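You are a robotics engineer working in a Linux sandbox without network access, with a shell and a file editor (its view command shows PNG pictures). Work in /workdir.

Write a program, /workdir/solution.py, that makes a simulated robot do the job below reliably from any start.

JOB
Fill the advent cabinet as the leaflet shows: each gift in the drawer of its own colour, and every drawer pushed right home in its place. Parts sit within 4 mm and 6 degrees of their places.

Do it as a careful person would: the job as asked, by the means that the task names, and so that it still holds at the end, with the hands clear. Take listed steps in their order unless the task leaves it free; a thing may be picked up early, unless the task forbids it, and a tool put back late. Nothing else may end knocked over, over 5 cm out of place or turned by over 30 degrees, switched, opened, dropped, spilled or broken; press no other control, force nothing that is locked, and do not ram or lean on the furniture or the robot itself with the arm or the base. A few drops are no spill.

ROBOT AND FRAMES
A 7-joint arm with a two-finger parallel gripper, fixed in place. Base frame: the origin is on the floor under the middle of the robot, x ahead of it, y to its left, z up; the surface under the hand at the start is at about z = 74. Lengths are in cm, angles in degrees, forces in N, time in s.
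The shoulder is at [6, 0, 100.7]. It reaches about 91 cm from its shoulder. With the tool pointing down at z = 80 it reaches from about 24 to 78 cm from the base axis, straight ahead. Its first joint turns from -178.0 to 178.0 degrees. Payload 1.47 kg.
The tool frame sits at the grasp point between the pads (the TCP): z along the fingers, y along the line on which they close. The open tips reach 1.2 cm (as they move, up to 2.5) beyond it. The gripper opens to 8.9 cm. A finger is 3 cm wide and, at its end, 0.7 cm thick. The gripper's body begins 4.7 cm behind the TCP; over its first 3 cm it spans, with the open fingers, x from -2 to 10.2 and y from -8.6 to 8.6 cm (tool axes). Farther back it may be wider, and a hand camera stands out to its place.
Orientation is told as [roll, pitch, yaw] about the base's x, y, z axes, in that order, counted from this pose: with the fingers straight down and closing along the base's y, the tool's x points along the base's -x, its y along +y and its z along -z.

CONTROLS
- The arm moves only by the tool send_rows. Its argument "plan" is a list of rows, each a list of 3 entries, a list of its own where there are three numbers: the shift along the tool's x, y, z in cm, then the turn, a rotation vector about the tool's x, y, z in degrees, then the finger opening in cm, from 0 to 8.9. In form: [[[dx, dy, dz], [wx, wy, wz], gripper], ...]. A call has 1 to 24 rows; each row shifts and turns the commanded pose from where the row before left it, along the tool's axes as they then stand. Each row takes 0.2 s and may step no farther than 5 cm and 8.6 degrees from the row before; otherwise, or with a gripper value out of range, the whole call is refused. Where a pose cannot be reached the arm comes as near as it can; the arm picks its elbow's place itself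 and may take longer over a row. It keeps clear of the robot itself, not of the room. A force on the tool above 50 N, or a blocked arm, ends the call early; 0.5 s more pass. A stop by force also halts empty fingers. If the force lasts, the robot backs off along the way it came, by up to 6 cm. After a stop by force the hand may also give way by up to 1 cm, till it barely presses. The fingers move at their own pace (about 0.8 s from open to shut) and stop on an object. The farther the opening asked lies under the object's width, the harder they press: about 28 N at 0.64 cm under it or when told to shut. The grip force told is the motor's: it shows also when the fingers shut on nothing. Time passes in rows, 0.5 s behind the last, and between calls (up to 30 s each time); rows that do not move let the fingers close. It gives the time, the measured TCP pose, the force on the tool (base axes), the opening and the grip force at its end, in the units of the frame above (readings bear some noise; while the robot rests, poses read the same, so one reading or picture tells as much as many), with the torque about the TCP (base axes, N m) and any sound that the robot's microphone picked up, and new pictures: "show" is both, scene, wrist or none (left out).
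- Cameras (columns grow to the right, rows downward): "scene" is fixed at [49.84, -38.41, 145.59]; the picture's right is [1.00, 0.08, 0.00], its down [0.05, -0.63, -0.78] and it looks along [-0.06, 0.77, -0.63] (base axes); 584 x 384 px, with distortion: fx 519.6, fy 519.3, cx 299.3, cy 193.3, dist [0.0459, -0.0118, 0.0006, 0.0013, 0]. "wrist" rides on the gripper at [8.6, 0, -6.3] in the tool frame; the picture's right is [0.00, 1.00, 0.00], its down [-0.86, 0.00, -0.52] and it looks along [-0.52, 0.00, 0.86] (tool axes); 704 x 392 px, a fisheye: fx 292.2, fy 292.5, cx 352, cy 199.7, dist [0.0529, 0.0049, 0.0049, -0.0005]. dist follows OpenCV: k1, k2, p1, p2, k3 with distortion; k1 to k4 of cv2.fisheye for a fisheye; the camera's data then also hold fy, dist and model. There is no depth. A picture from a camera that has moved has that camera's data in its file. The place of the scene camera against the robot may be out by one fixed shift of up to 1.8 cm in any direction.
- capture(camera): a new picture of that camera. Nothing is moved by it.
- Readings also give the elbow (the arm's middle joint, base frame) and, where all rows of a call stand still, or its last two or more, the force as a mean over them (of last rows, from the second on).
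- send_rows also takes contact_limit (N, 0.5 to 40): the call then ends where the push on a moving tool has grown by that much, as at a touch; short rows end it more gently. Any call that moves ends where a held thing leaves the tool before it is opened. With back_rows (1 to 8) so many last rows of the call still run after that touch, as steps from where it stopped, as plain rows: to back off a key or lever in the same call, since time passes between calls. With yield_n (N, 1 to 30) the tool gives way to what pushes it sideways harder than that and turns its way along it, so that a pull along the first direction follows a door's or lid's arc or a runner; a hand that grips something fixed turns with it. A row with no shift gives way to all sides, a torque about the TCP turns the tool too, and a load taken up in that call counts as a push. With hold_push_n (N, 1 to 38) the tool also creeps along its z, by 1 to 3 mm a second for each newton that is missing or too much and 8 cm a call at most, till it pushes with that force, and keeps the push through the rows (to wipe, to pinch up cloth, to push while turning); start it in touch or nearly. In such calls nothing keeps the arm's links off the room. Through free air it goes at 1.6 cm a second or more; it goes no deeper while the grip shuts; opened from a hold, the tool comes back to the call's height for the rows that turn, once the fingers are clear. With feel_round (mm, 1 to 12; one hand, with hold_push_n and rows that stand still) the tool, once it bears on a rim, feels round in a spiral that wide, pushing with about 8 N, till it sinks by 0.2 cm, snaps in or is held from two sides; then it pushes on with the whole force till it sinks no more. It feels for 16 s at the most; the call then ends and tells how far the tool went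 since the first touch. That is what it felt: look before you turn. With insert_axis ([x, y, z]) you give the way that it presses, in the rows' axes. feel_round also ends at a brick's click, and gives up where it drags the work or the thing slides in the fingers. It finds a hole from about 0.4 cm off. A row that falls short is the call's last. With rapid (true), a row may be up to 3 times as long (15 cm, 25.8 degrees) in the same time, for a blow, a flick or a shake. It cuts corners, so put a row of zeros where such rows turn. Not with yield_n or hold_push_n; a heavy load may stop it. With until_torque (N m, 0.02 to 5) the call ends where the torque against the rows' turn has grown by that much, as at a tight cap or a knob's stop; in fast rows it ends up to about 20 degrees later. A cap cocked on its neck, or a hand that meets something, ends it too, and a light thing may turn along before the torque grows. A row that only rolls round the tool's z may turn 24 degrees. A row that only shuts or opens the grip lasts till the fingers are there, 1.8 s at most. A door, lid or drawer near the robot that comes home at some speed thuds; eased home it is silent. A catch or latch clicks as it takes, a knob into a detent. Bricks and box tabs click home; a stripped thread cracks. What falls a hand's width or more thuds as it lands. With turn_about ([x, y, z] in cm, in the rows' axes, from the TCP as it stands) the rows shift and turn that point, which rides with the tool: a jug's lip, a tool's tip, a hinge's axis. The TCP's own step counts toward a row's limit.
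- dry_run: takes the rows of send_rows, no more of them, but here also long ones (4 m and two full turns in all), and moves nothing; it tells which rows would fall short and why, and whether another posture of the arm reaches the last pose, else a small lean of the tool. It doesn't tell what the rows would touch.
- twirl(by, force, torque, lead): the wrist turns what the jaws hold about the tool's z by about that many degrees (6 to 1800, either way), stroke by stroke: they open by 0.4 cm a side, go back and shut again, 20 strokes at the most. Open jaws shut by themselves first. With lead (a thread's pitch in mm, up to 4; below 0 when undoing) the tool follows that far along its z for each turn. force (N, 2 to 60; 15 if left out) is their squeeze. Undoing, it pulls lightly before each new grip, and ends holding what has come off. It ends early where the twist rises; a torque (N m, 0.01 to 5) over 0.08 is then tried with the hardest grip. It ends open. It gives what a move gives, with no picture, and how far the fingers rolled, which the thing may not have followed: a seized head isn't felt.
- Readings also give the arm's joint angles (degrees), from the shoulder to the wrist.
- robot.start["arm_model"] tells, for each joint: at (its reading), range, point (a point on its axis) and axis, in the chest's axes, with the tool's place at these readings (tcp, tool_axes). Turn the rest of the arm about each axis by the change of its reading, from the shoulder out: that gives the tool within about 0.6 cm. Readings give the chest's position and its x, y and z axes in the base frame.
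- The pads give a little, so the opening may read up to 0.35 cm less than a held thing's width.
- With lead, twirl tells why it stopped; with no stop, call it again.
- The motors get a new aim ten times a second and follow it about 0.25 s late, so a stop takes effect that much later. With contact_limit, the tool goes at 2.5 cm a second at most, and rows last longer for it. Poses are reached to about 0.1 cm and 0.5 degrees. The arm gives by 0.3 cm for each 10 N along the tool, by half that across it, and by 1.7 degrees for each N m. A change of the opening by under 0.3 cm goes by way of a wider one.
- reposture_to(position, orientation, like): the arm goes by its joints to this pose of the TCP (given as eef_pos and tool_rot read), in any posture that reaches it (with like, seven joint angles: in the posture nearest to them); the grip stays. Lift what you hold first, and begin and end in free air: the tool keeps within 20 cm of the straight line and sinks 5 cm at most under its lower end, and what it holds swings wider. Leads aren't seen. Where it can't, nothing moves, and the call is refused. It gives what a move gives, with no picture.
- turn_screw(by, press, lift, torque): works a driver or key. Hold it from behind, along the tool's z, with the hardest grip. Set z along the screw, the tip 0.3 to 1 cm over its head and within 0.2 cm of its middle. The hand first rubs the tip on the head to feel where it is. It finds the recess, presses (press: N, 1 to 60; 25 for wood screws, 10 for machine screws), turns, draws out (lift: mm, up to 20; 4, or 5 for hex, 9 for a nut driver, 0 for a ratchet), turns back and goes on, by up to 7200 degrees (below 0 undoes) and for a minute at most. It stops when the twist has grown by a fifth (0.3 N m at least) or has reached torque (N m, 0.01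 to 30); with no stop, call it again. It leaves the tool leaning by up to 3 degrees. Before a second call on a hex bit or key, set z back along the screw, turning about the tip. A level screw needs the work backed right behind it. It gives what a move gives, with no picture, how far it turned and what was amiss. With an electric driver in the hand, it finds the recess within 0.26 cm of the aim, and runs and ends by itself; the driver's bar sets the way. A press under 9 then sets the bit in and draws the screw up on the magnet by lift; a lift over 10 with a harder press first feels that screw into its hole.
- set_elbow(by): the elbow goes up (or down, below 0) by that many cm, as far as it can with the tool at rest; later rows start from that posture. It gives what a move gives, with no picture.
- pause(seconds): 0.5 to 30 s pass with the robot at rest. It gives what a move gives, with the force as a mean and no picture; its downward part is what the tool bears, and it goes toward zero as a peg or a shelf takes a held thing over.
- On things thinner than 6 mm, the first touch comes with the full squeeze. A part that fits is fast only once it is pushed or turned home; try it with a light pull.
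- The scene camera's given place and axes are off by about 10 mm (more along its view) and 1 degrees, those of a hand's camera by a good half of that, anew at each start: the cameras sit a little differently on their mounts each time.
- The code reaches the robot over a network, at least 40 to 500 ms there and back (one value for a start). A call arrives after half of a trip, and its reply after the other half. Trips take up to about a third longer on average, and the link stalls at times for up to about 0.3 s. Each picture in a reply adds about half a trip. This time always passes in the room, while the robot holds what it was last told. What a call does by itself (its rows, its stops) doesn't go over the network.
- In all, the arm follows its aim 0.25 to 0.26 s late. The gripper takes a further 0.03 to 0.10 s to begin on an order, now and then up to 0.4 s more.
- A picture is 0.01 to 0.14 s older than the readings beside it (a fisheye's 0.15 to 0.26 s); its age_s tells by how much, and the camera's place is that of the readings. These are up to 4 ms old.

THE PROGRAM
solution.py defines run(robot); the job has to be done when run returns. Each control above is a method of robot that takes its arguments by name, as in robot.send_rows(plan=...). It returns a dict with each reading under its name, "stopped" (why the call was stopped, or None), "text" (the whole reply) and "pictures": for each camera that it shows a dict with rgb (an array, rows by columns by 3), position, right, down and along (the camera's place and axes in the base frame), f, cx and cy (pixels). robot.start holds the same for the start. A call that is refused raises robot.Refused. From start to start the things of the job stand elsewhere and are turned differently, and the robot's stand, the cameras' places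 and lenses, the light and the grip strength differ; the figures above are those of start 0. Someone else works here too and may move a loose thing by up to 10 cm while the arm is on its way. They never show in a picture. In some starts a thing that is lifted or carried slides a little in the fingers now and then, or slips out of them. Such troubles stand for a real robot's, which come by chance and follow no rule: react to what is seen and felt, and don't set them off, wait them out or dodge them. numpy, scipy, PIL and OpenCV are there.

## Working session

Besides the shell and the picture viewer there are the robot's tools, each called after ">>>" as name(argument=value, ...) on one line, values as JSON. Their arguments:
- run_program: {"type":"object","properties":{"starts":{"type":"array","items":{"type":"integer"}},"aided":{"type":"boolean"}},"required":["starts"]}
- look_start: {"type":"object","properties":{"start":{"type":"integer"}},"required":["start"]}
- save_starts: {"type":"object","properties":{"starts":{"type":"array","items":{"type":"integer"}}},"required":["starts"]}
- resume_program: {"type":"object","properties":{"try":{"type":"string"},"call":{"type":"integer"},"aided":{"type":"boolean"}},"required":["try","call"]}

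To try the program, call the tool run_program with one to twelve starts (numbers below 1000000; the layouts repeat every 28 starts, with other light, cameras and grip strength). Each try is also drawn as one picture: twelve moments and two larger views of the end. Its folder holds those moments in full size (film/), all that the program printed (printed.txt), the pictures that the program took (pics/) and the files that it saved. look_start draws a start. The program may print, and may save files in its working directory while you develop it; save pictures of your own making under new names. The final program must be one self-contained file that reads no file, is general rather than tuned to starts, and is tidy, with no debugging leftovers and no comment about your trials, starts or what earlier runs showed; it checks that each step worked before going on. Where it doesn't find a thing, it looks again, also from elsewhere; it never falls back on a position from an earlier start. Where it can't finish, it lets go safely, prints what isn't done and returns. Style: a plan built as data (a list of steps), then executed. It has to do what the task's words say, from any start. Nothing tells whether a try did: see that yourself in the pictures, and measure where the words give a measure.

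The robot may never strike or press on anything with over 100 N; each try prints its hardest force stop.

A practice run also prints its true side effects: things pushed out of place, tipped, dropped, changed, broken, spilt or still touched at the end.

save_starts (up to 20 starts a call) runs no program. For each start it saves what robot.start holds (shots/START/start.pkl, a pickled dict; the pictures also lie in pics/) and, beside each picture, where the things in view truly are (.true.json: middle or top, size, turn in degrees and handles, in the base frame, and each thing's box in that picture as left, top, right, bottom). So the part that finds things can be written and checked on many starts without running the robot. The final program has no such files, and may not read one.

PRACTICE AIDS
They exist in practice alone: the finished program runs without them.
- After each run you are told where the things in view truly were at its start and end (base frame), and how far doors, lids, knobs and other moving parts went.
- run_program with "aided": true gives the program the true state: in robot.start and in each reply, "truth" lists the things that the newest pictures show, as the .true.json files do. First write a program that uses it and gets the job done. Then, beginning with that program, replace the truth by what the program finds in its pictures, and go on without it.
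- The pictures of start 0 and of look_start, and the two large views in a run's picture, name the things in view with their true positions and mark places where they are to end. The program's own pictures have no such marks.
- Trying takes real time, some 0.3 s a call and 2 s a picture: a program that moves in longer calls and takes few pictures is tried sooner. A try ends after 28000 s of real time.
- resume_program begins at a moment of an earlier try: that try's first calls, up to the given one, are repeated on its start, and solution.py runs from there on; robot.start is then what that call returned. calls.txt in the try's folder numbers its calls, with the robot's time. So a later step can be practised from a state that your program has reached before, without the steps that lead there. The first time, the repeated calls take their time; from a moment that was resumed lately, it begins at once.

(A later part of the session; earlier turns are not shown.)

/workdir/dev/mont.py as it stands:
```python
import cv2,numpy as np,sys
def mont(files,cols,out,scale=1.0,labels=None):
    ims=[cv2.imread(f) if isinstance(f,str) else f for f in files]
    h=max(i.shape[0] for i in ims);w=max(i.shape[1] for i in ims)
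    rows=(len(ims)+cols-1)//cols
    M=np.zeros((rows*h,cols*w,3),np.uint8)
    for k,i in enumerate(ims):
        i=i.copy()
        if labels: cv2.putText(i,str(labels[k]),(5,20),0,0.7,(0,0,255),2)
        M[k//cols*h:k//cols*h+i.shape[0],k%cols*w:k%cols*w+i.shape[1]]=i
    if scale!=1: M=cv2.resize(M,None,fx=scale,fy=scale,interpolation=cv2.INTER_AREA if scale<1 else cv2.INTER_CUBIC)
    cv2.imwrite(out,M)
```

```bash
cd /workdir/dev && cat fake.py | head -150; cat z7.py; cat z6.py; cat sm.sh
```

```text
"""Kinematic stand-in: the world model is the truth; tests reach, grips, routes and the plan's logic."""
from lib import *
import traceback
class Fake:
    class Refused(Exception): pass
    def __init__(s,i):
        s.start=pickle.load(open(f'/workdir/shots/{i}/start.pkl','rb'));s.K=Kinematics(s.start);s.T=toolof(s.start);s.q=np.array(s.start['joint angles'],float)
        s.op=8.9;s.t=0;s.calls=0;s.pics=0;s.job=None;s.worst=[];s.H=Counter()
    def reading(s,stopped=None):
        s.calls+=1;s.t+=0.8
        return {'t':s.t,'eef_pos':s.T[:3,3],'tool_rot':Rotation.from_matrix(s.T[:3,:3]@R0).as_euler('xyz',degrees=True),'opening':s.op,'joint angles':s.q.copy(),'stopped':stopped,'wrist_force':[0,0,-6 if s.job and s.job.load is s.job.world.cabinet else 0]}
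    def ik(s):
        q=s.K.solve(s.T,s.q)
        if q is None: q=s.K.posture(s.T)
        if q is None: s.worst.append(s.K.parameters(s.T).round())
        else: s.q=q
    def send_rows(s,plan,show=None,contact_limit=None,hold_push_n=None):
        assert 1<=len(plan)<=24
        for d,w,g in plan:
            assert np.linalg.norm(d)<=5 and np.linalg.norm(w)<=8.6
            if s.job and s.job.load and s.job.load.colour:
                L=s.job.load;s.H[min(3,int((L.bottom-BOARD_Z)//5))]+=1;s.H['edge']+=board_margin(s.job.world.board,L.place)<3
            s.T=s.T@pose(d,from_rotvec(w));s.t+=max(.2,np.linalg.norm(d)/2.5 if contact_limit else 0);s.ik()
        if g==0: s.op=s.job.width
        else: s.op=g
        return s.reading()
    def set_elbow(s,by): return s.reading()
    def reposture_to(s,position,orientation,like):
        s.q=np.array(like);s.T=pose(position,Rotation.from_euler('xyz',orientation,degrees=True).as_matrix()@R0);s.t+=1.5;s.rep=getattr(s,'rep',0)+1;return s.reading()
def play(i,state=None,verbose=False,task=None):
    R=Fake(i);S=state or pickle.load(open(f'/workdir/dev/state{i}.pkl','rb'));picks=[];ev=[]
    class J(Job):
        def __init__(s,r):
            super().__init__(r);r.job=s;w=s.world
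            def pic(): r.pics+=1;s.arm.rest();return None
            w.picture=pic;w.review=lambda v:None;w.find=lambda t,v:t.pose is not None;w.calibrate=lambda*a:None
            w.follow_cabinet=lambda v:None;w.follow_load=lambda l,v:(0,0);w.follow_drawer=lambda d,h,v:True;w.follow_gift=lambda c,v:w.gifts[c].is_packed
        def pick(s,t,g):
            s.width=g.width;picks.append(t.name)
            if verbose: print('   pick',t.name,s.kinematics.parameters(t.pose@g.pose).round(),'t %.0f'%R.t)
            super().pick(t,g)
        def travel(s,goal,opening=None):
            try: super().travel(goal,opening)
            except Setback:
                K=s.kinematics;P=s.planner;ob=P.obstacles([s.load] if s.load else []);op=s.grip.width if s.load else opening
                m='      noway %s -> %s load %s post %s touch %s %s'%(K.parameters(s.arm.pose).round(),K.parameters(goal).round(),s.load and s.load.name,K.posture(goal),[t.name for t in P.touched([P.hand_at(goal,max(op,s.arm.opening))],ob,.1)],[f.name for f in traceback.extract_stack()[-4:-1]])
                if not said: print(m);said.append(m)
                raise
        def reach_for(s,t,choose):
            try: return super().reach_for(t,choose)
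            except Setback as e:
                if not said and 'gripped' in str(e):
                    P=s.planner;said.append(1)
                    print('      nogrip',t.name,np.round(s.kinematics.polar(t.place)),'z %.1f tilt %.0f margin %.1f'%(t.place[2],t.tilt,board_margin(s.world.board,t.place)),'leaf',apply(inverse(s.world.leaflet.pose),t.place),'cab',apply(inverse(s.world.cabinet.pose),t.place),[len(list(P.usable_grips(t,loose_grips(t),ob))) for ob in ([],[s.world.leaflet],[s.world.cabinet],None)])
                raise
    said=[]
    def survey(s):
        f=s.lookout(*LOOKOUTS[0]);s.arm.reposture(f,s.kinematics.posture(f))
        for v in s.views_from(LOOKOUTS): pass
        for t in s.world.things: t.pose=S[t.name]
    G=globals();import lib
    oj,os_=lib.Job,lib.Job.survey;lib.Job.survey=survey
    lib.Job=J;lib.print=lambda m:(ev.append(m),verbose and print(m))
    t0=time.process_time()
    try:
        if task: return task(J(R),picks,R)
        lib.run(R)
    except Exception: traceback.print_exc()
    finally: lib.Job=oj;oj.survey=os_
    extra=Counter(picks);extra.subtract({n:1 for n in SHAPES if ' ' in n})
    print(i,ev[-1][:150],'| t %.0f calls %d pics %d rep %d cpu %.0f'%(R.t,R.calls,R.pics,getattr(R,'rep',0),time.process_time()-t0),'H',[int(R.H[k]) for k in (0,1,2,3,'edge')],'short',len(R.worst),R.worst[:1],'extra',sum(v for v in extra.values() if v>0),dict(Counter(e.strip() for e in ev if e[0]==' ')),flush=True)
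    return R
if __name__=='__main__':
    for i in eval(sys.argv[1]): play(i,verbose=len(sys.argv)>2)
"""each layout with estimation errors: all things shifted out, in or round, plus noise"""
from fake import *
def noisy(seed):
    i,k=seed%28,seed//28;S=pickle.load(open(f'/workdir/dev/state{i}.pkl','rb'));rng=np.random.default_rng(seed)
    out,rot=[(.6,0),(-.6,0),(0,.8),(.5,.7),(-.5,.7),(0,0)][k%6]
    for n,T in S.items():
        p=T[:3,3]-[6,0,0];r=unit(p*[1,1,0])
        p=turn(Z,rot)@p+[6,0,0]+r*out+np.r_[rng.normal(0,.15,2),0]
        S[n]=pose(p,turn(Z,rot+rng.normal(0,2 if ' ' in n else .5))@T[:3,:3])
    return S
if __name__=='__main__':
    for s in eval(sys.argv[1]): print('seed',s,end=' ');play(s%28,noisy(s))
from fake import *
def scattered(seed):
    i=seed%28;S=pickle.load(open(f'/workdir/dev/state{i}.pkl','rb'));rng=np.random.default_rng(seed)
    N={n:Thing(n,SHAPES[n],n.split()[0] if ' ' in n else None,T) for n,T in S.items()}
    for n,t in N.items():
        if ' ' not in n: continue
        old=t.pose;R0_=levelled(t)
        for _ in range(30):
            p=old[:3,3]+np.r_[rng.uniform(-4,4,2),0];m=board_margin(N['board'],p);r=np.hypot(p[0]-6,p[1])
            t.put(standing(t.shape,p,turn(Z,rng.uniform(0,360))@R0_,BOARD_Z if m>0 else TABLE_Z))
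            if -t.shape.radius<m<0 and (t.shape is DRAWER or m>-.6 or rng.random()<.5): lean_on(N['board'],t)
            if 27<r<82 and not any(is_near(t,o,.6 if o.colour else 1.5 if o.name=='cabinet' else 6) for o in N.values() if o is not t and o.name!='board'): break
        else: t.put(old)
    return {n:t.pose for n,t in N.items()}
if __name__=='__main__':
    for s in eval(sys.argv[1]): print('seed',s,end=' ');play(s%28,scattered(s))
for f in "$@"; do echo $f $(grep -c "is filled" $f) filled; grep -v "is filled.*short 0 .*{}" $f | cut -c1-260; grep -o "| t [0-9]*" $f | awk '{s+=$3} END {print "mean t",s/NR}'; done
```

```bash
cd /workdir/dev && export OMP_NUM_THREADS=1 && (timeout 560 python -u fake.py 'range(0,28,2)' > /tmp/f1.txt 2>&1 & timeout 560 python -u fake.py 'range(1,28,2)' > /tmp/f2.txt 2>&1; wait) ; bash sm.sh /tmp/f1.txt /tmp/f2.txt
```

```text
/tmp/f1.txt 14 filled
mean t 910.357
/tmp/f2.txt 14 filled
mean t 895.929
```

>>> run_program(starts=[160,161,162,163,164,165,166,167,168,176,181,184])

```text
start 160: the program ran to its end; ended at 1288 s after 540 calls; force stops 0; side effects: none; picture: runs/045_start160/film.png
truly, at the start (base frame, cm): advent cabinet middle [51.0, 51.7, 83.1], turned 74.0 degrees; red drawer middle [27.9, 51.6, 76.7], turned -167.0 degrees; red ribbon reel middle [31.5, 38.2, 75.8], turned 55.0 degrees; green drawer middle [43.6, 21.6, 76.7], turned -45.0 degrees; green ink cube middle [61.5, 13.7, 74.9], turned -52.0 degrees; yellow drawer middle [58.9, 24.7, 76.7], turned -45.0 degrees; yellow glitter pot middle [39.5, 28.8, 75.9], turned 135.0 degrees; blue drawer middle [12.4, 56.3, 76.7], turned -13.0 degrees; blue tiny parcel middle [43.7, 32.4, 75.8], turned -52.0 degrees; pink drawer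 middle [51.2, 18.1, 76.7], turned 56.0 degrees; pink ink cube middle [57.1, 35.8, 75.8], turned 85.0 degrees; teal drawer middle [19.8, 72.9, 75.8], turned 140.0 degrees; teal glitter pot middle [34.9, 21.2, 75.9], turned 58.0 degrees; orange drawer middle [21.4, 43.1, 76.7], turned 52.0 degrees; orange tiny parcel middle [37.3, 58.2, 75.8], turned -48.0 degrees; purple drawer middle [52.8, 30.8, 76.7], turned -45.0 degrees
truly, at the end (base frame, cm): advent cabinet middle [44.5, 47.3, 83.5], turned -45.0 degrees; red drawer middle [37.6, 51.7, 84.5], turned -45.0 degrees; green drawer middle [41.4, 47.9, 84.5], turned -45.0 degrees; yellow drawer middle [45.1, 44.2, 84.5], turned -45.0 degrees; blue drawer middle [48.9, 40.4, 84.5], turned -45.0 degrees; pink drawer middle [37.6, 51.7, 80.3], turned -45.0 degrees; teal drawer middle [41.3, 48.0, 80.3], turned -45.0 degrees; orange drawer middle [45.1, 44.2, 80.3], turned -45.0 degrees; purple drawer middle [48.9, 40.5, 80.3], turned -45.0 degrees; black project board middle [37.1, 40.0, 74.4], turned -45.0 degrees
find the things
stand the cabinet on the board
  the fingers didn't close squarely on the orange gift
stand the cabinet on the board
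put the red gift into its drawer
centre the red gift
slide the red drawer into its cell
push the red drawer home
put the green gift into its drawer
centre the green gift
slide the green drawer into its cell
push the green drawer home
put the yellow gift into its drawer
centre the yellow gift
slide the yellow drawer into its cell
push the yellow drawer home
put the blue gift into its drawer
centre the blue gift
slide the blue drawer into its cell
push the blue drawer home
put the pink gift into its drawer
centre the pink gift
slide the pink drawer into its cell
push the pink drawer home
put the teal gift into its drawer
centre the teal gift
slide the teal drawer into its cell
push the teal drawer home
put the orange gift into its drawer
centre the orange gift
slide the orange drawer into its cell
push the orange drawer home
put the purple gift into its drawer
centre the purple gift
slide the purple drawer into its cell
push the purple drawer home
check the cabinet
The cabinet is filled.

start 161: the program ran to its end; ended at 1114 s after 493 calls; force stops 0; side effects: none; picture: runs/045_start161/film.png
truly, at the start (base frame, cm): advent cabinet middle [33.0, 54.4, 83.5], turned 0.0 degrees; red drawer middle [10.5, 50.0, 76.7], turned 81.0 degrees; red ribbon reel middle [40.0, 44.5, 75.8], turned -1.0 degrees; green drawer middle [50.6, 32.5, 76.7], turned -17.0 degrees; green ink cube middle [25.6, 38.8, 75.8], turned 39.0 degrees; yellow drawer middle [59.4, 42.9, 76.7], turned 25.0 degrees; yellow glitter pot middle [3.1, 52.1, 75.9], turned -10.0 degrees; blue drawer middle [4.7, 30.0, 76.7], turned -41.0 degrees; blue tiny parcel middle [32.9, 43.3, 75.8], turned 54.0 degrees; pink drawer middle [60.0, 29.4, 76.7], turned 44.0 degrees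; pink ink cube middle [23.6, 46.5, 75.8], turned 69.0 degrees; teal drawer middle [-1.0, 42.4, 76.0], turned 76.0 degrees; orange drawer middle [22.8, 30.7, 76.7], turned 170.0 degrees; orange tiny parcel middle [68.2, 35.1, 74.9], turned 150.0 degrees; purple drawer middle [50.5, 49.1, 76.7], turned 0.0 degrees; purple ribbon reel middle [49.1, 58.8, 75.8], turned 69.0 degrees
truly, at the end (base frame, cm): advent cabinet middle [14.9, 54.8, 83.5], turned 0.0 degrees; red drawer middle [6.9, 53.0, 84.5], turned 0.0 degrees; green drawer middle [12.3, 53.0, 84.5], turned 0.0 degrees; yellow drawer middle [17.6, 53.0, 84.5], turned 0.0 degrees; blue drawer middle [22.8, 53.0, 84.5], turned 0.0 degrees; pink drawer middle [6.9, 53.0, 80.3], turned 0.0 degrees; teal drawer middle [12.1, 53.0, 80.3], turned 0.0 degrees; orange drawer middle [17.5, 53.0, 80.3], turned 0.0 degrees; purple drawer middle [23.0, 53.0, 80.3], turned 0.0 degrees; black project board middle [33.0, 44.5, 74.4], turned 0.0 degrees
find the things
stand the cabinet on the board
put the red gift into its drawer
centre the red gift
slide the red drawer into its cell
push the red drawer home
put the green gift into its drawer
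centre the green gift
slide the green drawer into its cell
push the green drawer home
put the yellow gift into its drawer
centre the yellow gift
slide the yellow drawer into its cell
push the yellow drawer home
put the blue gift into its drawer
centre the blue gift
slide the blue drawer into its cell
push the blue drawer home
put the pink gift into its drawer
centre the pink gift
slide the pink drawer into its cell
push the pink drawer home
put the teal gift into its drawer
centre the teal gift
slide the teal drawer into its cell
push the teal drawer home
put the orange gift into its drawer
centre the orange gift
slide the orange drawer into its cell
push the orange drawer home
put the purple gift into its drawer
centre the purple gift
slide the purple drawer into its cell
push the purple drawer home
check the cabinet
The cabinet is filled.

start 162: the program ran to its end; ended at 1425 s after 729 calls; force stops 0; side effects: none; picture: runs/045_start162/film.png
truly, at the start (base frame, cm): advent cabinet middle [47.9, 48.8, 83.1], turned 76.0 degrees; red drawer middle [23.1, 51.8, 76.7], turned 130.0 degrees; red ribbon reel middle [30.8, 39.2, 75.8], turned -26.0 degrees; green drawer middle [40.0, 18.1, 76.7], turned -45.0 degrees; green ink cube middle [14.6, 45.3, 75.8], turned 179.0 degrees; yellow drawer middle [54.6, 16.7, 76.7], turned -88.0 degrees; yellow glitter pot middle [41.1, 27.8, 75.9], turned 178.0 degrees; blue drawer middle [9.1, 49.0, 76.7], turned -45.0 degrees; blue tiny parcel middle [5.2, 54.3, 74.9], turned 16.0 degrees; pink drawer middle [42.3, 7.6, 76.7], turned 111.0 degrees; pink ink cube middle [57.4, 7.8, 74.9], turned 91.0 degrees; teal drawer middle [13.1, 61.9, 76.4], turned -171.0 degrees; teal glitter pot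 middle [8.3, 36.1, 75.2], turned -45.0 degrees; orange drawer middle [21.8, 38.1, 76.7], turned -105.0 degrees; orange tiny parcel middle [31.7, 14.8, 74.9], turned 135.0 degrees; purple drawer middle [52.0, 31.8, 76.7], turned 46.0 degrees
truly, at the end (base frame, cm): advent cabinet middle [41.1, 43.6, 83.5], turned -45.0 degrees; red drawer middle [34.2, 48.1, 84.5], turned -45.0 degrees; green drawer middle [37.9, 44.3, 84.5], turned -45.0 degrees; yellow drawer middle [41.7, 40.5, 84.5], turned -45.0 degrees; blue drawer middle [45.5, 36.7, 84.5], turned -45.0 degrees; pink drawer middle [34.2, 48.0, 80.3], turned -45.0 degrees; teal drawer middle [37.9, 44.3, 80.3], turned -45.0 degrees; orange drawer middle [41.8, 40.5, 80.3], turned -45.0 degrees; purple drawer middle [45.5, 36.7, 80.3], turned -45.0 degrees; black project board middle [33.6, 36.4, 74.4], turned -45.0 degrees
find the things
stand the cabinet on the board
put the red gift into its drawer
centre the red gift
slide the red drawer into its cell
push the red drawer home
put the green gift into its drawer
  the green gift slipped out of the fingers
put the green gift into its drawer
centre the green gift
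slide the green drawer into its cell
push the green drawer home
put the yellow gift into its drawer
centre the yellow gift
slide the yellow drawer into its cell
push the yellow drawer home
put the blue gift into its drawer
centre the blue gift
slide the blue drawer into its cell
push the blue drawer home
put the pink gift into its drawer
centre the pink gift
slide the pink drawer into its cell
  the orange drawer slipped out of the fingers
slide the pink drawer into its cell
push the pink drawer home
put the teal gift into its drawer
centre the teal gift
slide the teal drawer into its cell
  the teal drawer slipped out of the fingers
put the teal gift into its drawer
  the fingers didn't close squarely on the teal drawer
put the teal gift into its drawer
  the fingers didn't close squarely on the teal drawer
put the teal gift into its drawer
  the fingers didn't close squarely on the teal drawer
put the teal gift into its drawer
  the teal drawer touched down too early
put the teal gift into its drawer
  the teal drawer can't be gripped as it lies
put the teal gift into its drawer
  the teal gift is no longer where it was
put the orange gift into its drawer
centre the orange gift
slide the orange drawer into its cell
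push the orange drawer home
put the purple gift into its drawer
  the purple drawer slipped out of the fingers
put the purple gift into its drawer
centre the purple gift
slide the purple drawer into its cell
  the purple drawer has slid in the fingers
slide the purple drawer into its cell
  the purple gift has slid in its drawer
centre the purple gift
slide the purple drawer into its cell
push the purple drawer home
check the cabinet
put the teal gift into its drawer
centre the teal gift
slide the teal drawer into its cell
push the teal drawer home
check the cabinet
The cabinet is filled.

start 163: the program ran to its end; ended at 1236 s after 598 calls; force stops 0; side effects: none; picture: runs/045_start163/film.png
truly, at the start (base frame, cm): advent cabinet middle [49.8, 52.9, 83.3], turned 46.0 degrees; red drawer middle [30.3, 64.4, 76.7], turned -33.0 degrees; red ribbon reel middle [30.5, 40.3, 75.8], turned 120.0 degrees; green drawer middle [44.8, 31.8, 76.7], turned 43.0 degrees; green ink cube middle [58.6, 66.2, 74.9], turned 36.0 degrees; yellow drawer middle [64.4, 33.4, 76.7], turned -142.0 degrees; yellow glitter pot middle [8.2, 74.4, 75.0], turned 15.0 degrees; blue drawer middle [17.5, 61.8, 76.7], turned -44.0 degrees; blue tiny parcel middle [23.9, 43.4, 74.9], turned 50.0 degrees; pink drawer middle [51.6, 23.1, 76.7], turned -162.0 degrees; pink ink cube middle [21.8, 55.4, 75.8], turned -69.0 degrees; teal drawer middle [21.2, 74.9, 76.7], turned 159.0 degrees; teal glitter pot middle [34.0, 32.0, 75.0], turned -38.0 degrees; orange drawer middle [15.1, 52.4, 76.3], turned 40.0 degrees; orange tiny parcel middle [37.3, 59.9, 75.8], turned 174.0 degrees; purple drawer middle [56.3, 41.1, 76.7], turned -179.0 degrees
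truly, at the end (base frame, cm): advent cabinet middle [57.1, 41.5, 83.5], turned -45.0 degrees; red drawer middle [50.2, 45.9, 84.5], turned -45.0 degrees; green drawer middle [54.0, 42.1, 84.5], turned -45.0 degrees; yellow drawer middle [57.8, 38.4, 84.5], turned -44.0 degrees; blue drawer middle [61.6, 34.6, 84.5], turned -45.0 degrees; pink drawer middle [50.1, 46.0, 80.3], turned -45.0 degrees; teal drawer middle [53.9, 42.2, 80.3], turned -45.0 degrees; orange drawer middle [57.8, 38.4, 80.3], turned -45.0 degrees; purple drawer middle [61.6, 34.7, 80.3], turned -45.0 degrees; black project board middle [40.7, 50.6, 74.4], turned -45.0 degrees
find the things
stand the cabinet on the board
put the red gift into its drawer
centre the red gift
slide the red drawer into its cell
push the red drawer home
put the green gift into its drawer
centre the green gift
slide the green drawer into its cell
push the green drawer home
put the yellow gift into its drawer
centre the yellow gift
slide the yellow drawer into its cell
push the yellow drawer home
put the blue gift into its drawer
centre the blue gift
slide the blue drawer into its cell
push the blue drawer home
put the pink gift into its drawer
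centre the pink gift
slide the pink drawer into its cell
  the pink drawer has slid in the fingers
slide the pink drawer into its cell
  the pink gift has slid in its drawer
centre the pink gift
slide the pink drawer into its cell
push the pink drawer home
put the teal gift into its drawer
  the teal drawer slipped out of the fingers
put the teal gift into its drawer
centre the teal gift
slide the teal drawer into its cell
push the teal drawer home
put the orange gift into its drawer
centre the orange gift
slide the orange drawer into its cell
push the orange drawer home
put the purple gift into its drawer
centre the purple gift
slide the purple drawer into its cell
push the purple drawer home
check the cabinet
push the orange drawer home
The cabinet is filled.

start 164: the program ran to its end; ended at 1538 s after 689 calls; force stops 0; side effects: none; picture: runs/045_start164/film.png
truly, at the start (base frame, cm): advent cabinet middle [45.7, 56.6, 83.1], turned 30.0 degrees; red drawer middle [23.6, 58.9, 76.7], turned 69.0 degrees; red ribbon reel middle [32.1, 47.7, 75.8], turned 15.0 degrees; green drawer middle [39.5, 37.4, 76.7], turned -128.0 degrees; green ink cube middle [25.7, 25.3, 74.9], turned 46.0 degrees; yellow drawer middle [56.5, 30.1, 76.7], turned -53.0 degrees; yellow glitter pot middle [18.0, 38.1, 75.9], turned -72.0 degrees; blue drawer middle [4.1, 74.0, 75.8], turned -157.0 degrees; blue tiny parcel middle [11.7, 44.3, 75.8], turned 39.0 degrees; pink drawer middle [43.4, 21.0, 76.7], turned 61.0 degrees; pink ink cube middle [29.5, 66.7, 75.8], turned -73.0 degrees; teal drawer middle [13.0, 66.9, 76.7], turned 71.0 degrees; teal glitter pot middle [7.5, 53.0, 75.9], turned 154.0 degrees; orange drawer middle [16.5, 53.4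, 76.7], turned -131.0 degrees; orange tiny parcel middle [31.7, 25.0, 75.8], turned 14.0 degrees; purple drawer middle [49.2, 34.4, 76.7], turned -45.0 degrees
truly, at the end (base frame, cm): advent cabinet middle [40.9, 50.9, 83.5], turned -45.0 degrees; red drawer middle [34.0, 55.4, 84.5], turned -45.0 degrees; green drawer middle [37.8, 51.6, 84.5], turned -45.0 degrees; yellow drawer middle [41.6, 47.8, 84.5], turned -45.0 degrees; blue drawer middle [45.4, 44.0, 84.5], turned -45.0 degrees; pink drawer middle [34.0, 55.5, 80.3], turned -45.0 degrees; teal drawer middle [37.8, 51.6, 80.3], turned -45.0 degrees; orange drawer middle [41.6, 47.8, 80.3], turned -45.0 degrees; purple drawer middle [45.3, 44.0, 80.3], turned -45.0 degrees; black project board middle [33.6, 43.5, 74.4], turned -45.0 degrees
find the things
stand the cabinet on the board
put the red gift into its drawer
centre the red gift
slide the red drawer into its cell
push the red drawer home
put the green gift into its drawer
  the green drawer touched down too early
put the green gift into its drawer
centre the green gift
centre the green gift
slide the green drawer into its cell
push the green drawer home
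put the yellow gift into its drawer
centre the yellow gift
slide the yellow drawer into its cell
push the yellow drawer home
put the blue gift into its drawer
centre the blue gift
slide the blue drawer into its cell
push the blue drawer home
put the pink gift into its drawer
  the pink gift slipped out of the fingers
put the pink gift into its drawer
centre the pink gift
slide the pink drawer into its cell
  the pink drawer has slid in the fingers
slide the pink drawer into its cell
push the pink drawer home
put the teal gift into its drawer
centre the teal gift
slide the teal drawer into its cell
  the teal drawer slipped out of the fingers
put the teal gift into its drawer
centre the teal gift
slide the teal drawer into its cell
push the teal drawer home
put the orange gift into its drawer
centre the orange gift
slide the orange drawer into its cell
push the orange drawer home
put the purple gift into its drawer
centre the purple gift
slide the purple drawer into its cell
  the purple drawer can't be gripped as it lies
slide the purple drawer into its cell
push the purple drawer home
check the cabinet
The cabinet is filled.

start 165: the program ran to its end; ended at 1459 s after 666 calls; force stops 0; side effects: none; picture: runs/045_start165/film.png
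truly, at the start (base frame, cm): advent cabinet middle [40.6, 50.5, 83.5], turned -45.0 degrees; red drawer middle [26.1, 60.6, 76.7], turned -5.0 degrees; red ribbon reel middle [28.3, 51.6, 75.8], turned -74.0 degrees; green drawer middle [33.9, 29.5, 76.7], turned -109.0 degrees; green ink cube middle [61.4, 35.3, 75.8], turned 41.0 degrees; yellow drawer middle [54.6, 23.2, 76.7], turned -154.0 degrees; yellow glitter pot middle [8.1, 64.8, 75.0], turned 84.0 degrees; blue drawer middle [4.4, 56.2, 76.7], turned 37.0 degrees; blue tiny parcel middle [31.7, 43.3, 75.8], turned -8.0 degrees; pink drawer middle [43.4, 13.4, 76.7], turned -158.0 degrees; pink ink cube middle [34.7, 39.8, 75.8], turned -156.0 degrees; teal drawer middle [17.9, 66.3, 76.7], turned 87.0 degrees; teal glitter pot middle [26.6, 24.7, 75.0], turned 79.0 degrees; orange drawer middle [17.2, 50.5, 76.7], turned -169.0 degrees; orange tiny parcel middle [20.0, 33.1, 74.9], turned 140.0 degrees; purple drawer middle [49.2, 34.4, 76.7], turned -45.0 degrees
truly, at the end (base frame, cm): advent cabinet middle [40.7, 50.8, 83.5], turned -44.0 degrees; red drawer middle [33.7, 55.1, 84.5], turned -44.0 degrees; green drawer middle [37.6, 51.4, 84.5], turned -44.0 degrees; yellow drawer middle [41.3, 47.7, 84.5], turned -44.0 degrees; blue drawer middle [45.2, 43.9, 84.5], turned -45.0 degrees; pink drawer middle [33.7, 55.2, 80.3], turned -44.0 degrees; teal drawer middle [37.5, 51.5, 80.3], turned -44.0 degrees; orange drawer middle [41.3, 47.7, 80.3], turned -44.0 degrees; purple drawer middle [45.2, 44.0, 80.3], turned -44.0 degrees; black project board middle [33.6, 43.5, 74.4], turned -45.0 degrees
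find the things
stand the cabinet on the board
put the red gift into its drawer
centre the red gift
slide the red drawer into its cell
push the red drawer home
put the green gift into its drawer
centre the green gift
slide the green drawer into its cell
push the green drawer home
put the yellow gift into its drawer
centre the yellow gift
slide the yellow drawer into its cell
push the yellow drawer home
put the blue gift into its drawer
centre the blue gift
slide the blue drawer into its cell
push the blue drawer home
put the pink gift into its drawer
  the pink gift slipped out of the fingers
put the pink gift into its drawer
  the purple drawer is no longer where it was
put the pink gift into its drawer
centre the pink gift
slide the pink drawer into its cell
push the pink drawer home
put the teal gift into its drawer
centre the teal gift
slide the teal drawer into its cell
  the teal gift has slid in its drawer
centre the teal gift
slide the teal drawer into its cell
  the teal drawer has slid in the fingers
slide the teal drawer into its cell
  the teal drawer has slid in the fingers
slide the teal drawer into its cell
  the teal gift has slid in its drawer
centre the teal gift
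slide the teal drawer into its cell
push the teal drawer home
put the orange gift into its drawer
centre the orange gift
slide the orange drawer into its cell
push the orange drawer home
put the purple gift into its drawer
centre the purple gift
slide the purple drawer into its cell
push the purple drawer home
check the cabinet
push the blue drawer home
The cabinet is filled.

start 166: the program ran to its end; ended at 992 s after 495 calls; force stops 0; side effects: none; picture: runs/045_start166/film.png
truly, at the start (base frame, cm): advent cabinet middle [30.0, 54.1, 83.5], turned -45.0 degrees; red drawer middle [17.2, 53.5, 76.7], turned -43.0 degrees; red ribbon reel middle [51.6, 18.8, 74.9], turned 159.0 degrees; green drawer middle [29.9, 31.7, 76.7], turned -144.0 degrees; green ink cube middle [29.3, 15.9, 75.2], turned 51.0 degrees; yellow drawer middle [44.8, 31.7, 76.7], turned -45.0 degrees; yellow glitter pot middle [20.3, 70.4, 75.9], turned -17.0 degrees; blue drawer middle [-0.9, 63.2, 76.7], turned 166.0 degrees; blue tiny parcel middle [18.5, 44.9, 75.8], turned -178.0 degrees; pink drawer middle [35.6, 22.6, 76.7], turned -45.0 degrees; pink ink cube middle [21.9, 24.1, 74.9], turned -166.0 degrees; teal drawer middle [7.7, 68.8, 76.7], turned -45.0 degrees; teal glitter pot middle [18.1, 28.0, 75.0], turned -60.0 degrees; orange drawer middle [4.7, 53.5, 76.7], turned -45.0 degrees; purple drawer middle [38.6, 37.9, 76.7], turned -45.0 degrees; purple ribbon reel middle [10.7, 35.0, 74.9], turned -132.0 degrees
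truly, at the end (base frame, cm): advent cabinet middle [30.1, 54.2, 83.5], turned -46.0 degrees; red drawer middle [23.2, 58.7, 84.5], turned -46.0 degrees; green drawer middle [27.0, 54.8, 84.5], turned -46.0 degrees; yellow drawer middle [30.7, 51.0, 84.5], turned -46.0 degrees; blue drawer middle [34.4, 47.2, 84.5], turned -46.0 degrees; pink drawer middle [23.2, 58.7, 80.3], turned -46.0 degrees; teal drawer middle [27.0, 54.9, 80.3], turned -46.0 degrees; orange drawer middle [30.7, 51.0, 80.3], turned -46.0 degrees; purple drawer middle [34.4, 47.2, 80.3], turned -46.0 degrees; black project board middle [23.0, 47.0, 74.4], turned -45.0 degrees
find the things
stand the cabinet on the board
put the red gift into its drawer
centre the red gift
slide the red drawer into its cell
push the red drawer home
put the green gift into its drawer
centre the green gift
slide the green drawer into its cell
push the green drawer home
put the yellow gift into its drawer
centre the yellow gift
slide the yellow drawer into its cell
push the yellow drawer home
put the blue gift into its drawer
centre the blue gift
slide the blue drawer into its cell
push the blue drawer home
put the pink gift into its drawer
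  the pink gift can't be gripped as it lies
put the pink gift into its drawer
centre the pink gift
slide the pink drawer into its cell
push the pink drawer home
put the teal gift into its drawer
centre the teal gift
slide the teal drawer into its cell
push the teal drawer home
put the orange gift into its drawer
centre the orange gift
slide the orange drawer into its cell
push the orange drawer home
put the purple gift into its drawer
centre the purple gift
slide the purple drawer into its cell
push the purple drawer home
check the cabinet
The cabinet is filled.

start 167: the program ran to its end; ended at 1106 s after 491 calls; force stops 0; side effects: none; picture: runs/045_start167/film.png
truly, at the start (base frame, cm): advent cabinet middle [44.2, 54.1, 83.5], turned -45.0 degrees; red drawer middle [27.5, 61.4, 76.7], turned 103.0 degrees; red ribbon reel middle [20.2, 56.6, 75.8], turned -68.0 degrees; green drawer middle [33.0, 28.8, 76.5], turned -113.0 degrees; green ink cube middle [27.6, 50.5, 75.8], turned -44.0 degrees; yellow drawer middle [61.1, 26.9, 76.7], turned 4.0 degrees; yellow glitter pot middle [35.6, 42.1, 75.9], turned -152.0 degrees; blue drawer middle [14.9, 61.6, 76.7], turned -45.0 degrees; blue tiny parcel middle [20.4, 39.7, 74.9], turned -25.0 degrees; pink drawer middle [49.7, 22.6, 76.7], turned -45.0 degrees; pink ink cube middle [43.6, 26.9, 75.8], turned 49.0 degrees; teal drawer middle [19.9, 70.9, 76.7], turned 2.0 degrees; teal glitter pot middle [33.8, 68.3, 75.9], turned -78.0 degrees; orange drawer middle [8.4, 52.1, 76.4], turned -143.0 degrees; orange tiny parcel middle [57.4, 17.5, 74.9], turned -7.0 degrees; purple drawer middle [52.8, 37.9, 76.7], turned -45.0 degrees
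truly, at the end (base frame, cm): advent cabinet middle [44.2, 54.1, 83.5], turned -45.0 degrees; red drawer middle [37.3, 58.5, 84.5], turned -45.0 degrees; green drawer middle [41.0, 54.8, 84.5], turned -45.0 degrees; yellow drawer middle [44.8, 51.0, 84.5], turned -45.0 degrees; blue drawer middle [48.6, 47.1, 84.5], turned -45.0 degrees; pink drawer middle [37.2, 58.5, 80.3], turned -45.0 degrees; teal drawer middle [41.0, 54.7, 80.3], turned -45.0 degrees; orange drawer middle [44.9, 50.9, 80.3], turned -45.0 degrees; purple drawer middle [48.6, 47.1, 80.3], turned -45.0 degrees; black project board middle [37.1, 47.0, 74.4], turned -45.0 degrees
find the things
stand the cabinet on the board
put the red gift into its drawer
  the fingers didn't close squarely on the red gift
put the red gift into its drawer
centre the red gift
slide the red drawer into its cell
push the red drawer home
put the green gift into its drawer
centre the green gift
slide the green drawer into its cell
push the green drawer home
put the yellow gift into its drawer
centre the yellow gift
slide the yellow drawer into its cell
push the yellow drawer home
put the blue gift into its drawer
centre the blue gift
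slide the blue drawer into its cell
push the blue drawer home
put the pink gift into its drawer
centre the pink gift
slide the pink drawer into its cell
push the pink drawer home
put the teal gift into its drawer
centre the teal gift
slide the teal drawer into its cell
push the teal drawer home
put the orange gift into its drawer
centre the orange gift
slide the orange drawer into its cell
push the orange drawer home
put the purple gift into its drawer
centre the purple gift
slide the purple drawer into its cell
push the purple drawer home
check the cabinet
The cabinet is filled.

start 168: the program ran to its end; ended at 1464 s after 656 calls; force stops 0; side effects: none; picture: runs/045_start168/film.png
truly, at the start (base frame, cm): advent cabinet middle [33.7, 56.6, 83.5], turned 135.0 degrees; red drawer middle [14.0, 57.7, 76.7], turned -129.0 degrees; red ribbon reel middle [47.9, 15.2, 74.9], turned -153.0 degrees; green drawer middle [36.5, 28.7, 76.7], turned -45.0 degrees; green ink cube middle [57.2, 38.5, 75.8], turned 85.0 degrees; yellow drawer middle [51.8, 31.7, 76.7], turned -45.0 degrees; yellow glitter pot middle [4.6, 67.7, 75.0], turned 65.0 degrees; blue drawer middle [-1.9, 55.6, 76.4], turned -150.0 degrees; blue tiny parcel middle [15.7, 37.9, 74.9], turned -142.0 degrees; pink drawer middle [45.1, 24.9, 76.7], turned 75.0 degrees; teal drawer middle [11.7, 75.2, 76.4], turned 112.0 degrees; teal glitter pot middle [29.3, 50.8, 75.9], turned -133.0 degrees; orange drawer middle [9.0, 50.8, 76.7], turned -71.0 degrees; orange tiny parcel middle [32.3, 19.0, 74.9], turned -160.0 degrees; purple drawer middle [41.1, 39.6, 76.7], turned 54.0 degrees; purple ribbon reel middle [10.3, 41.0, 74.9], turned 62.0 degrees
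truly, at the end (base frame, cm): advent cabinet middle [29.6, 55.0, 83.5], turned -45.0 degrees; red drawer middle [22.6, 59.4, 84.5], turned -45.0 degrees; green drawer middle [26.4, 55.6, 84.5], turned -45.0 degrees; yellow drawer middle [30.3, 51.8, 84.5], turned -45.0 degrees; blue drawer middle [34.0, 48.1, 84.5], turned -45.0 degrees; pink drawer middle [22.6, 59.4, 80.3], turned -45.0 degrees; teal drawer middle [26.4, 55.6, 80.3], turned -45.0 degrees; orange drawer middle [30.3, 51.9, 80.3], turned -45.0 degrees; purple drawer middle [34.1, 48.0, 80.3], turned -45.0 degrees; black project board middle [30.1, 47.0, 74.4], turned -45.0 degrees
find the things
stand the cabinet on the board
put the red gift into its drawer
centre the red gift
  the red drawer can't be gripped as it lies
centre the red gift
slide the red drawer into its cell
push the red drawer home
put the green gift into its drawer
centre the green gift
slide the green drawer into its cell
push the green drawer home
put the yellow gift into its drawer
centre the yellow gift
slide the yellow drawer into its cell
push the yellow drawer home
put the blue gift into its drawer
centre the blue gift
slide the blue drawer into its cell
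push the blue drawer home
put the pink gift into its drawer
centre the pink gift
slide the pink drawer into its cell
  the pink gift has slid in its drawer
centre the pink gift
slide the pink drawer into its cell
push the pink drawer home
put the teal gift into its drawer
centre the teal gift
slide the teal drawer into its cell
push the teal drawer home
put the orange gift into its drawer
centre the orange gift
slide the orange drawer into its cell
push the orange drawer home
put the purple gift into its drawer
centre the purple gift
slide the purple drawer into its cell
push the purple drawer home
check the cabinet
The cabinet is filled.

start 176: the program ran to its end; ended at 1022 s after 511 calls; force stops 0; side effects: none; picture: runs/045_start176/film.png
truly, at the start (base frame, cm): advent cabinet middle [61.8, 44.1, 83.1], turned 76.0 degrees; red drawer middle [37.0, 38.9, 76.7], turned 55.0 degrees; red ribbon reel middle [45.1, 7.8, 74.9], turned 41.0 degrees; green drawer middle [52.3, 11.0, 76.7], turned 136.0 degrees; green ink cube middle [56.4, 19.1, 75.8], turned 36.0 degrees; yellow drawer middle [70.6, 11.2, 76.7], turned 109.0 degrees; yellow glitter pot middle [16.3, 37.2, 75.0], turned -149.0 degrees; blue drawer middle [13.2, 46.4, 75.8], turned 112.0 degrees; blue tiny parcel middle [43.0, 21.0, 75.8], turned -46.0 degrees; pink drawer middle [54.4, 0.6, 76.5], turned 17.0 degrees; pink ink cube middle [43.6, 30.1, 75.8], turned -115.0 degrees; teal drawer middle [36.5, 58.3, 76.7], turned 23.0 degrees; teal glitter pot middle [53.2, 24.7, 75.9], turned 150.0 degrees; orange drawer middle [24.7, 41.5, 76.7], turned -31.0 degrees; orange tiny parcel middle [39.0, 16.0, 75.4], turned 91.0 degrees; purple drawer middle [65.8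, 21.0, 76.7], turned -65.0 degrees
truly, at the end (base frame, cm): advent cabinet middle [56.4, 36.3, 83.5], turned -45.0 degrees; red drawer middle [49.5, 40.8, 84.5], turned -45.0 degrees; green drawer middle [53.3, 36.9, 84.5], turned -45.0 degrees; yellow drawer middle [57.0, 33.2, 84.5], turned -45.0 degrees; blue drawer middle [60.8, 29.4, 84.5], turned -45.0 degrees; pink drawer middle [49.5, 40.8, 80.3], turned -45.0 degrees; teal drawer middle [53.3, 36.9, 80.3], turned -45.0 degrees; orange drawer middle [57.1, 33.1, 80.3], turned -45.0 degrees; purple drawer middle [60.9, 29.3, 80.3], turned -45.0 degrees; black project board middle [49.0, 28.9, 74.4], turned -45.0 degrees
find the things
stand the cabinet on the board
put the red gift into its drawer
centre the red gift
slide the red drawer into its cell
push the red drawer home
put the green gift into its drawer
centre the green gift
slide the green drawer into its cell
push the green drawer home
put the yellow gift into its drawer
centre the yellow gift
slide the yellow drawer into its cell
push the yellow drawer home
put the blue gift into its drawer
centre the blue gift
slide the blue drawer into its cell
push the blue drawer home
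put the pink gift into its drawer
centre the pink gift
slide the pink drawer into its cell
push the pink drawer home
put the teal gift into its drawer
centre the teal gift
slide the teal drawer into its cell
push the teal drawer home
put the orange gift into its drawer
centre the orange gift
slide the orange drawer into its cell
push the orange drawer home
put the purple gift into its drawer
centre the purple gift
slide the purple drawer into its cell
push the purple drawer home
check the cabinet
The cabinet is filled.

start 181: the program ran to its end; ended at 1233 s after 611 calls; force stops 0; side effects: none; picture: runs/045_start181/film.png
truly, at the start (base frame, cm): advent cabinet middle [69.5, 22.0, 83.5], turned -90.0 degrees; red drawer middle [64.1, 39.5, 76.7], turned -90.0 degrees; red ribbon reel middle [42.1, 42.7, 75.3], turned 87.0 degrees; green drawer middle [43.0, 9.3, 76.4], turned -108.0 degrees; green ink cube middle [72.6, 36.6, 75.8], turned 71.0 degrees; yellow drawer middle [66.5, -5.0, 76.7], turned -3.0 degrees; yellow glitter pot middle [43.3, 48.9, 75.4], turned -154.0 degrees; blue drawer middle [58.2, 60.9, 75.8], turned -73.0 degrees; blue tiny parcel middle [56.0, 9.8, 75.8], turned -53.0 degrees; pink drawer middle [54.7, -4.1, 76.7], turned -134.0 degrees; pink ink cube middle [59.9, 25.3, 75.8], turned 47.0 degrees; teal drawer middle [65.6, 48.2, 76.7], turned -36.0 degrees; teal glitter pot middle [69.2, 5.2, 75.9], turned -93.0 degrees; orange drawer middle [51.4, 41.7, 76.7], turned 17.0 degrees; orange tiny parcel middle [58.9, 19.6, 75.8], turned 53.0 degrees; purple drawer middle [61.6, 11.1, 76.7], turned 179.0 degrees
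truly, at the end (base frame, cm): advent cabinet middle [70.0, 18.8, 83.5], turned -90.0 degrees; red drawer middle [68.2, 26.9, 84.5], turned -89.0 degrees; green drawer middle [68.2, 21.5, 84.5], turned -90.0 degrees; yellow drawer middle [68.3, 16.2, 84.5], turned -90.0 degrees; blue drawer middle [68.3, 10.9, 84.5], turned -90.0 degrees; pink drawer middle [68.2, 26.9, 80.3], turned -90.0 degrees; teal drawer middle [68.2, 21.4, 80.3], turned -90.0 degrees; orange drawer middle [68.3, 16.2, 80.3], turned -90.0 degrees; purple drawer middle [68.3, 10.8, 80.3], turned -90.0 degrees; black project board middle [59.5, 22.0, 74.4], turned -90.0 degrees
find the things
stand the cabinet on the board
put the red gift into its drawer
  the red drawer can't be gripped as it lies
put the red gift into its drawer
  the fingers didn't close squarely on the red drawer
put the red gift into its drawer
centre the red gift
slide the red drawer into its cell
push the red drawer home
put the green gift into its drawer
centre the green gift
slide the green drawer into its cell
push the green drawer home
put the yellow gift into its drawer
centre the yellow gift
slide the yellow drawer into its cell
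push the yellow drawer home
put the blue gift into its drawer
centre the blue gift
slide the blue drawer into its cell
push the blue drawer home
put the pink gift into its drawer
centre the pink gift
slide the pink drawer into its cell
push the pink drawer home
put the teal gift into its drawer
centre the teal gift
slide the teal drawer into its cell
push the teal drawer home
put the orange gift into its drawer
centre the orange gift
slide the orange drawer into its cell
push the orange drawer home
put the purple gift into its drawer
centre the purple gift
slide the purple drawer into its cell
push the purple drawer home
check the cabinet
The cabinet is filled.

start 184: the program ran to its end; ended at 1080 s after 534 calls; force stops 0; side effects: none; picture: runs/045_start184/film.png
truly, at the start (base frame, cm): advent cabinet middle [28.7, 68.6, 83.0], turned 153.0 degrees; red drawer middle [9.1, 69.4, 76.7], turned 32.0 degrees; red ribbon reel middle [5.5, 41.4, 74.9], turned 179.0 degrees; green drawer middle [25.1, 33.6, 76.7], turned 97.0 degrees; green ink cube middle [-5.3, 50.2, 74.9], turned -148.0 degrees; yellow drawer middle [39.4, 34.4, 76.7], turned -118.0 degrees; yellow glitter pot middle [24.4, 44.1, 75.9], turned 87.0 degrees; blue drawer middle [-7.7, 61.4, 76.7], turned -36.0 degrees; blue tiny parcel middle [27.6, 52.7, 75.8], turned 67.0 degrees; pink drawer middle [32.0, 26.1, 76.7], turned -45.0 degrees; pink ink cube middle [52.7, 35.4, 74.9], turned 117.0 degrees; teal drawer middle [1.6, 78.3, 76.5], turned -23.0 degrees; teal glitter pot middle [11.5, 43.1, 75.9], turned -78.0 degrees; orange drawer middle [11.8, 55.8, 76.7], turned 47.0 degrees; orange tiny parcel middle [-2.5, 57.3, 75.8], turned -43.0 degrees;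 purple drawer middle [33.1, 41.2, 76.7], turned -22.0 degrees
truly, at the end (base frame, cm): advent cabinet middle [22.8, 58.4, 83.5], turned -45.0 degrees; red drawer middle [15.9, 62.8, 84.5], turned -45.0 degrees; green drawer middle [19.8, 59.0, 84.5], turned -45.0 degrees; yellow drawer middle [23.5, 55.3, 84.5], turned -45.0 degrees; blue drawer middle [27.2, 51.5, 84.5], turned -45.0 degrees; pink drawer middle [15.9, 62.9, 80.3], turned -45.0 degrees; teal drawer middle [19.8, 59.0, 80.3], turned -45.0 degrees; orange drawer middle [23.5, 55.3, 80.3], turned -45.0 degrees; purple drawer middle [27.2, 51.5, 80.3], turned -45.0 degrees; black project board middle [19.4, 50.6, 74.4], turned -45.0 degrees
find the things
stand the cabinet on the board
put the red gift into its drawer
centre the red gift
slide the red drawer into its cell
push the red drawer home
put the green gift into its drawer
centre the green gift
slide the green drawer into its cell
push the green drawer home
put the yellow gift into its drawer
centre the yellow gift
slide the yellow drawer into its cell
push the yellow drawer home
put the blue gift into its drawer
centre the blue gift
slide the blue drawer into its cell
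push the blue drawer home
put the pink gift into its drawer
centre the pink gift
slide the pink drawer into its cell
  the pink drawer has slid in the fingers
slide the pink drawer into its cell
push the pink drawer home
put the teal gift into its drawer
centre the teal gift
slide the teal drawer into its cell
push the teal drawer home
put the orange gift into its drawer
centre the orange gift
slide the orange drawer into its cell
push the orange drawer home
put the purple gift into its drawer
centre the purple gift
slide the purple drawer into its cell
push the purple drawer home
check the cabinet
The cabinet is filled.
```

```bash
cd /workdir && cp solution.py bak/solution_045.py && rm -rf bak/src13 && cp -r src bak/src13 && cd dev && cat tc.py && OMP_NUM_THREADS=1 timeout 300 python tc.py 045_start160 045_start161 045_start162 045_start163 045_start164 045_start165 && cp /tmp/v.png /tmp/v1.png && OMP_NUM_THREADS=1 timeout 300 python tc.py 045_start166 045_start167 045_start168 045_start176 045_start181 045_start184 && cp /tmp/v.png /tmp/v2.png
```

```text
"""crops of the last picture of each gift before its drawer goes into its cell"""
import sys,json,glob,cv2,numpy as np
from mont import mont
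ims=[];lab=[]
for run in sys.argv[1:]:
    rows=[]
    for f in sorted(glob.glob(f'/workdir/runs/{run}/pics/*_wrist.json')):
        j=json.load(open(f));rows.append((f,np.array(j['position']),j['along'],int(f.split('/')[-1].split('_')[0])))
    got=[a for a,b in zip(rows,rows[1:]) if a[2][2]<-.99 and b[2][2]<-.99 and np.linalg.norm(a[1]-b[1])<1.5 and 9<b[3]-a[3]<18 and (abs(a[1][2]-95.8)<.5 or abs(a[1][2]-91.5)<.5)]
    print(run,[g[3] for g in got])
    for g in got[:9]: ims.append(cv2.imread(g[0][:-4]+'png')[130:290,282:422]);lab.append('%s:%d'%(run[-3:],g[3]))
    for _ in range(9-len(got)): ims.append(np.zeros((160,140,3),np.uint8));lab.append('')
mont(ims,9,'/tmp/v.png',1.25,lab)
045_start160 [106, 175, 234, 319, 398, 466, 510, 575]
045_start161 [112, 157, 203, 265, 337, 393, 472, 526]
045_start162 [109, 188, 253, 314, 395, 607, 731, 773]
045_start163 [115, 190, 254, 317, 416, 485, 554, 624]
045_start164 [145, 249, 325, 399, 480, 579, 654, 726]
045_start165 [92, 169, 229, 304, 405, 559, 633, 697]
045_start166 [95, 164, 242, 304, 385, 426, 469, 528]
045_start167 [89, 157, 227, 283, 325, 400, 460, 528]
045_start168 [135, 207, 277, 369, 498, 562, 631, 695]
045_start176 [109, 159, 225, 275, 400, 471, 544]
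045_start181 [200, 295, 376, 433, 497, 549, 608, 649]
045_start184 [142, 198, 245, 312, 403, 456, 499, 570]
```

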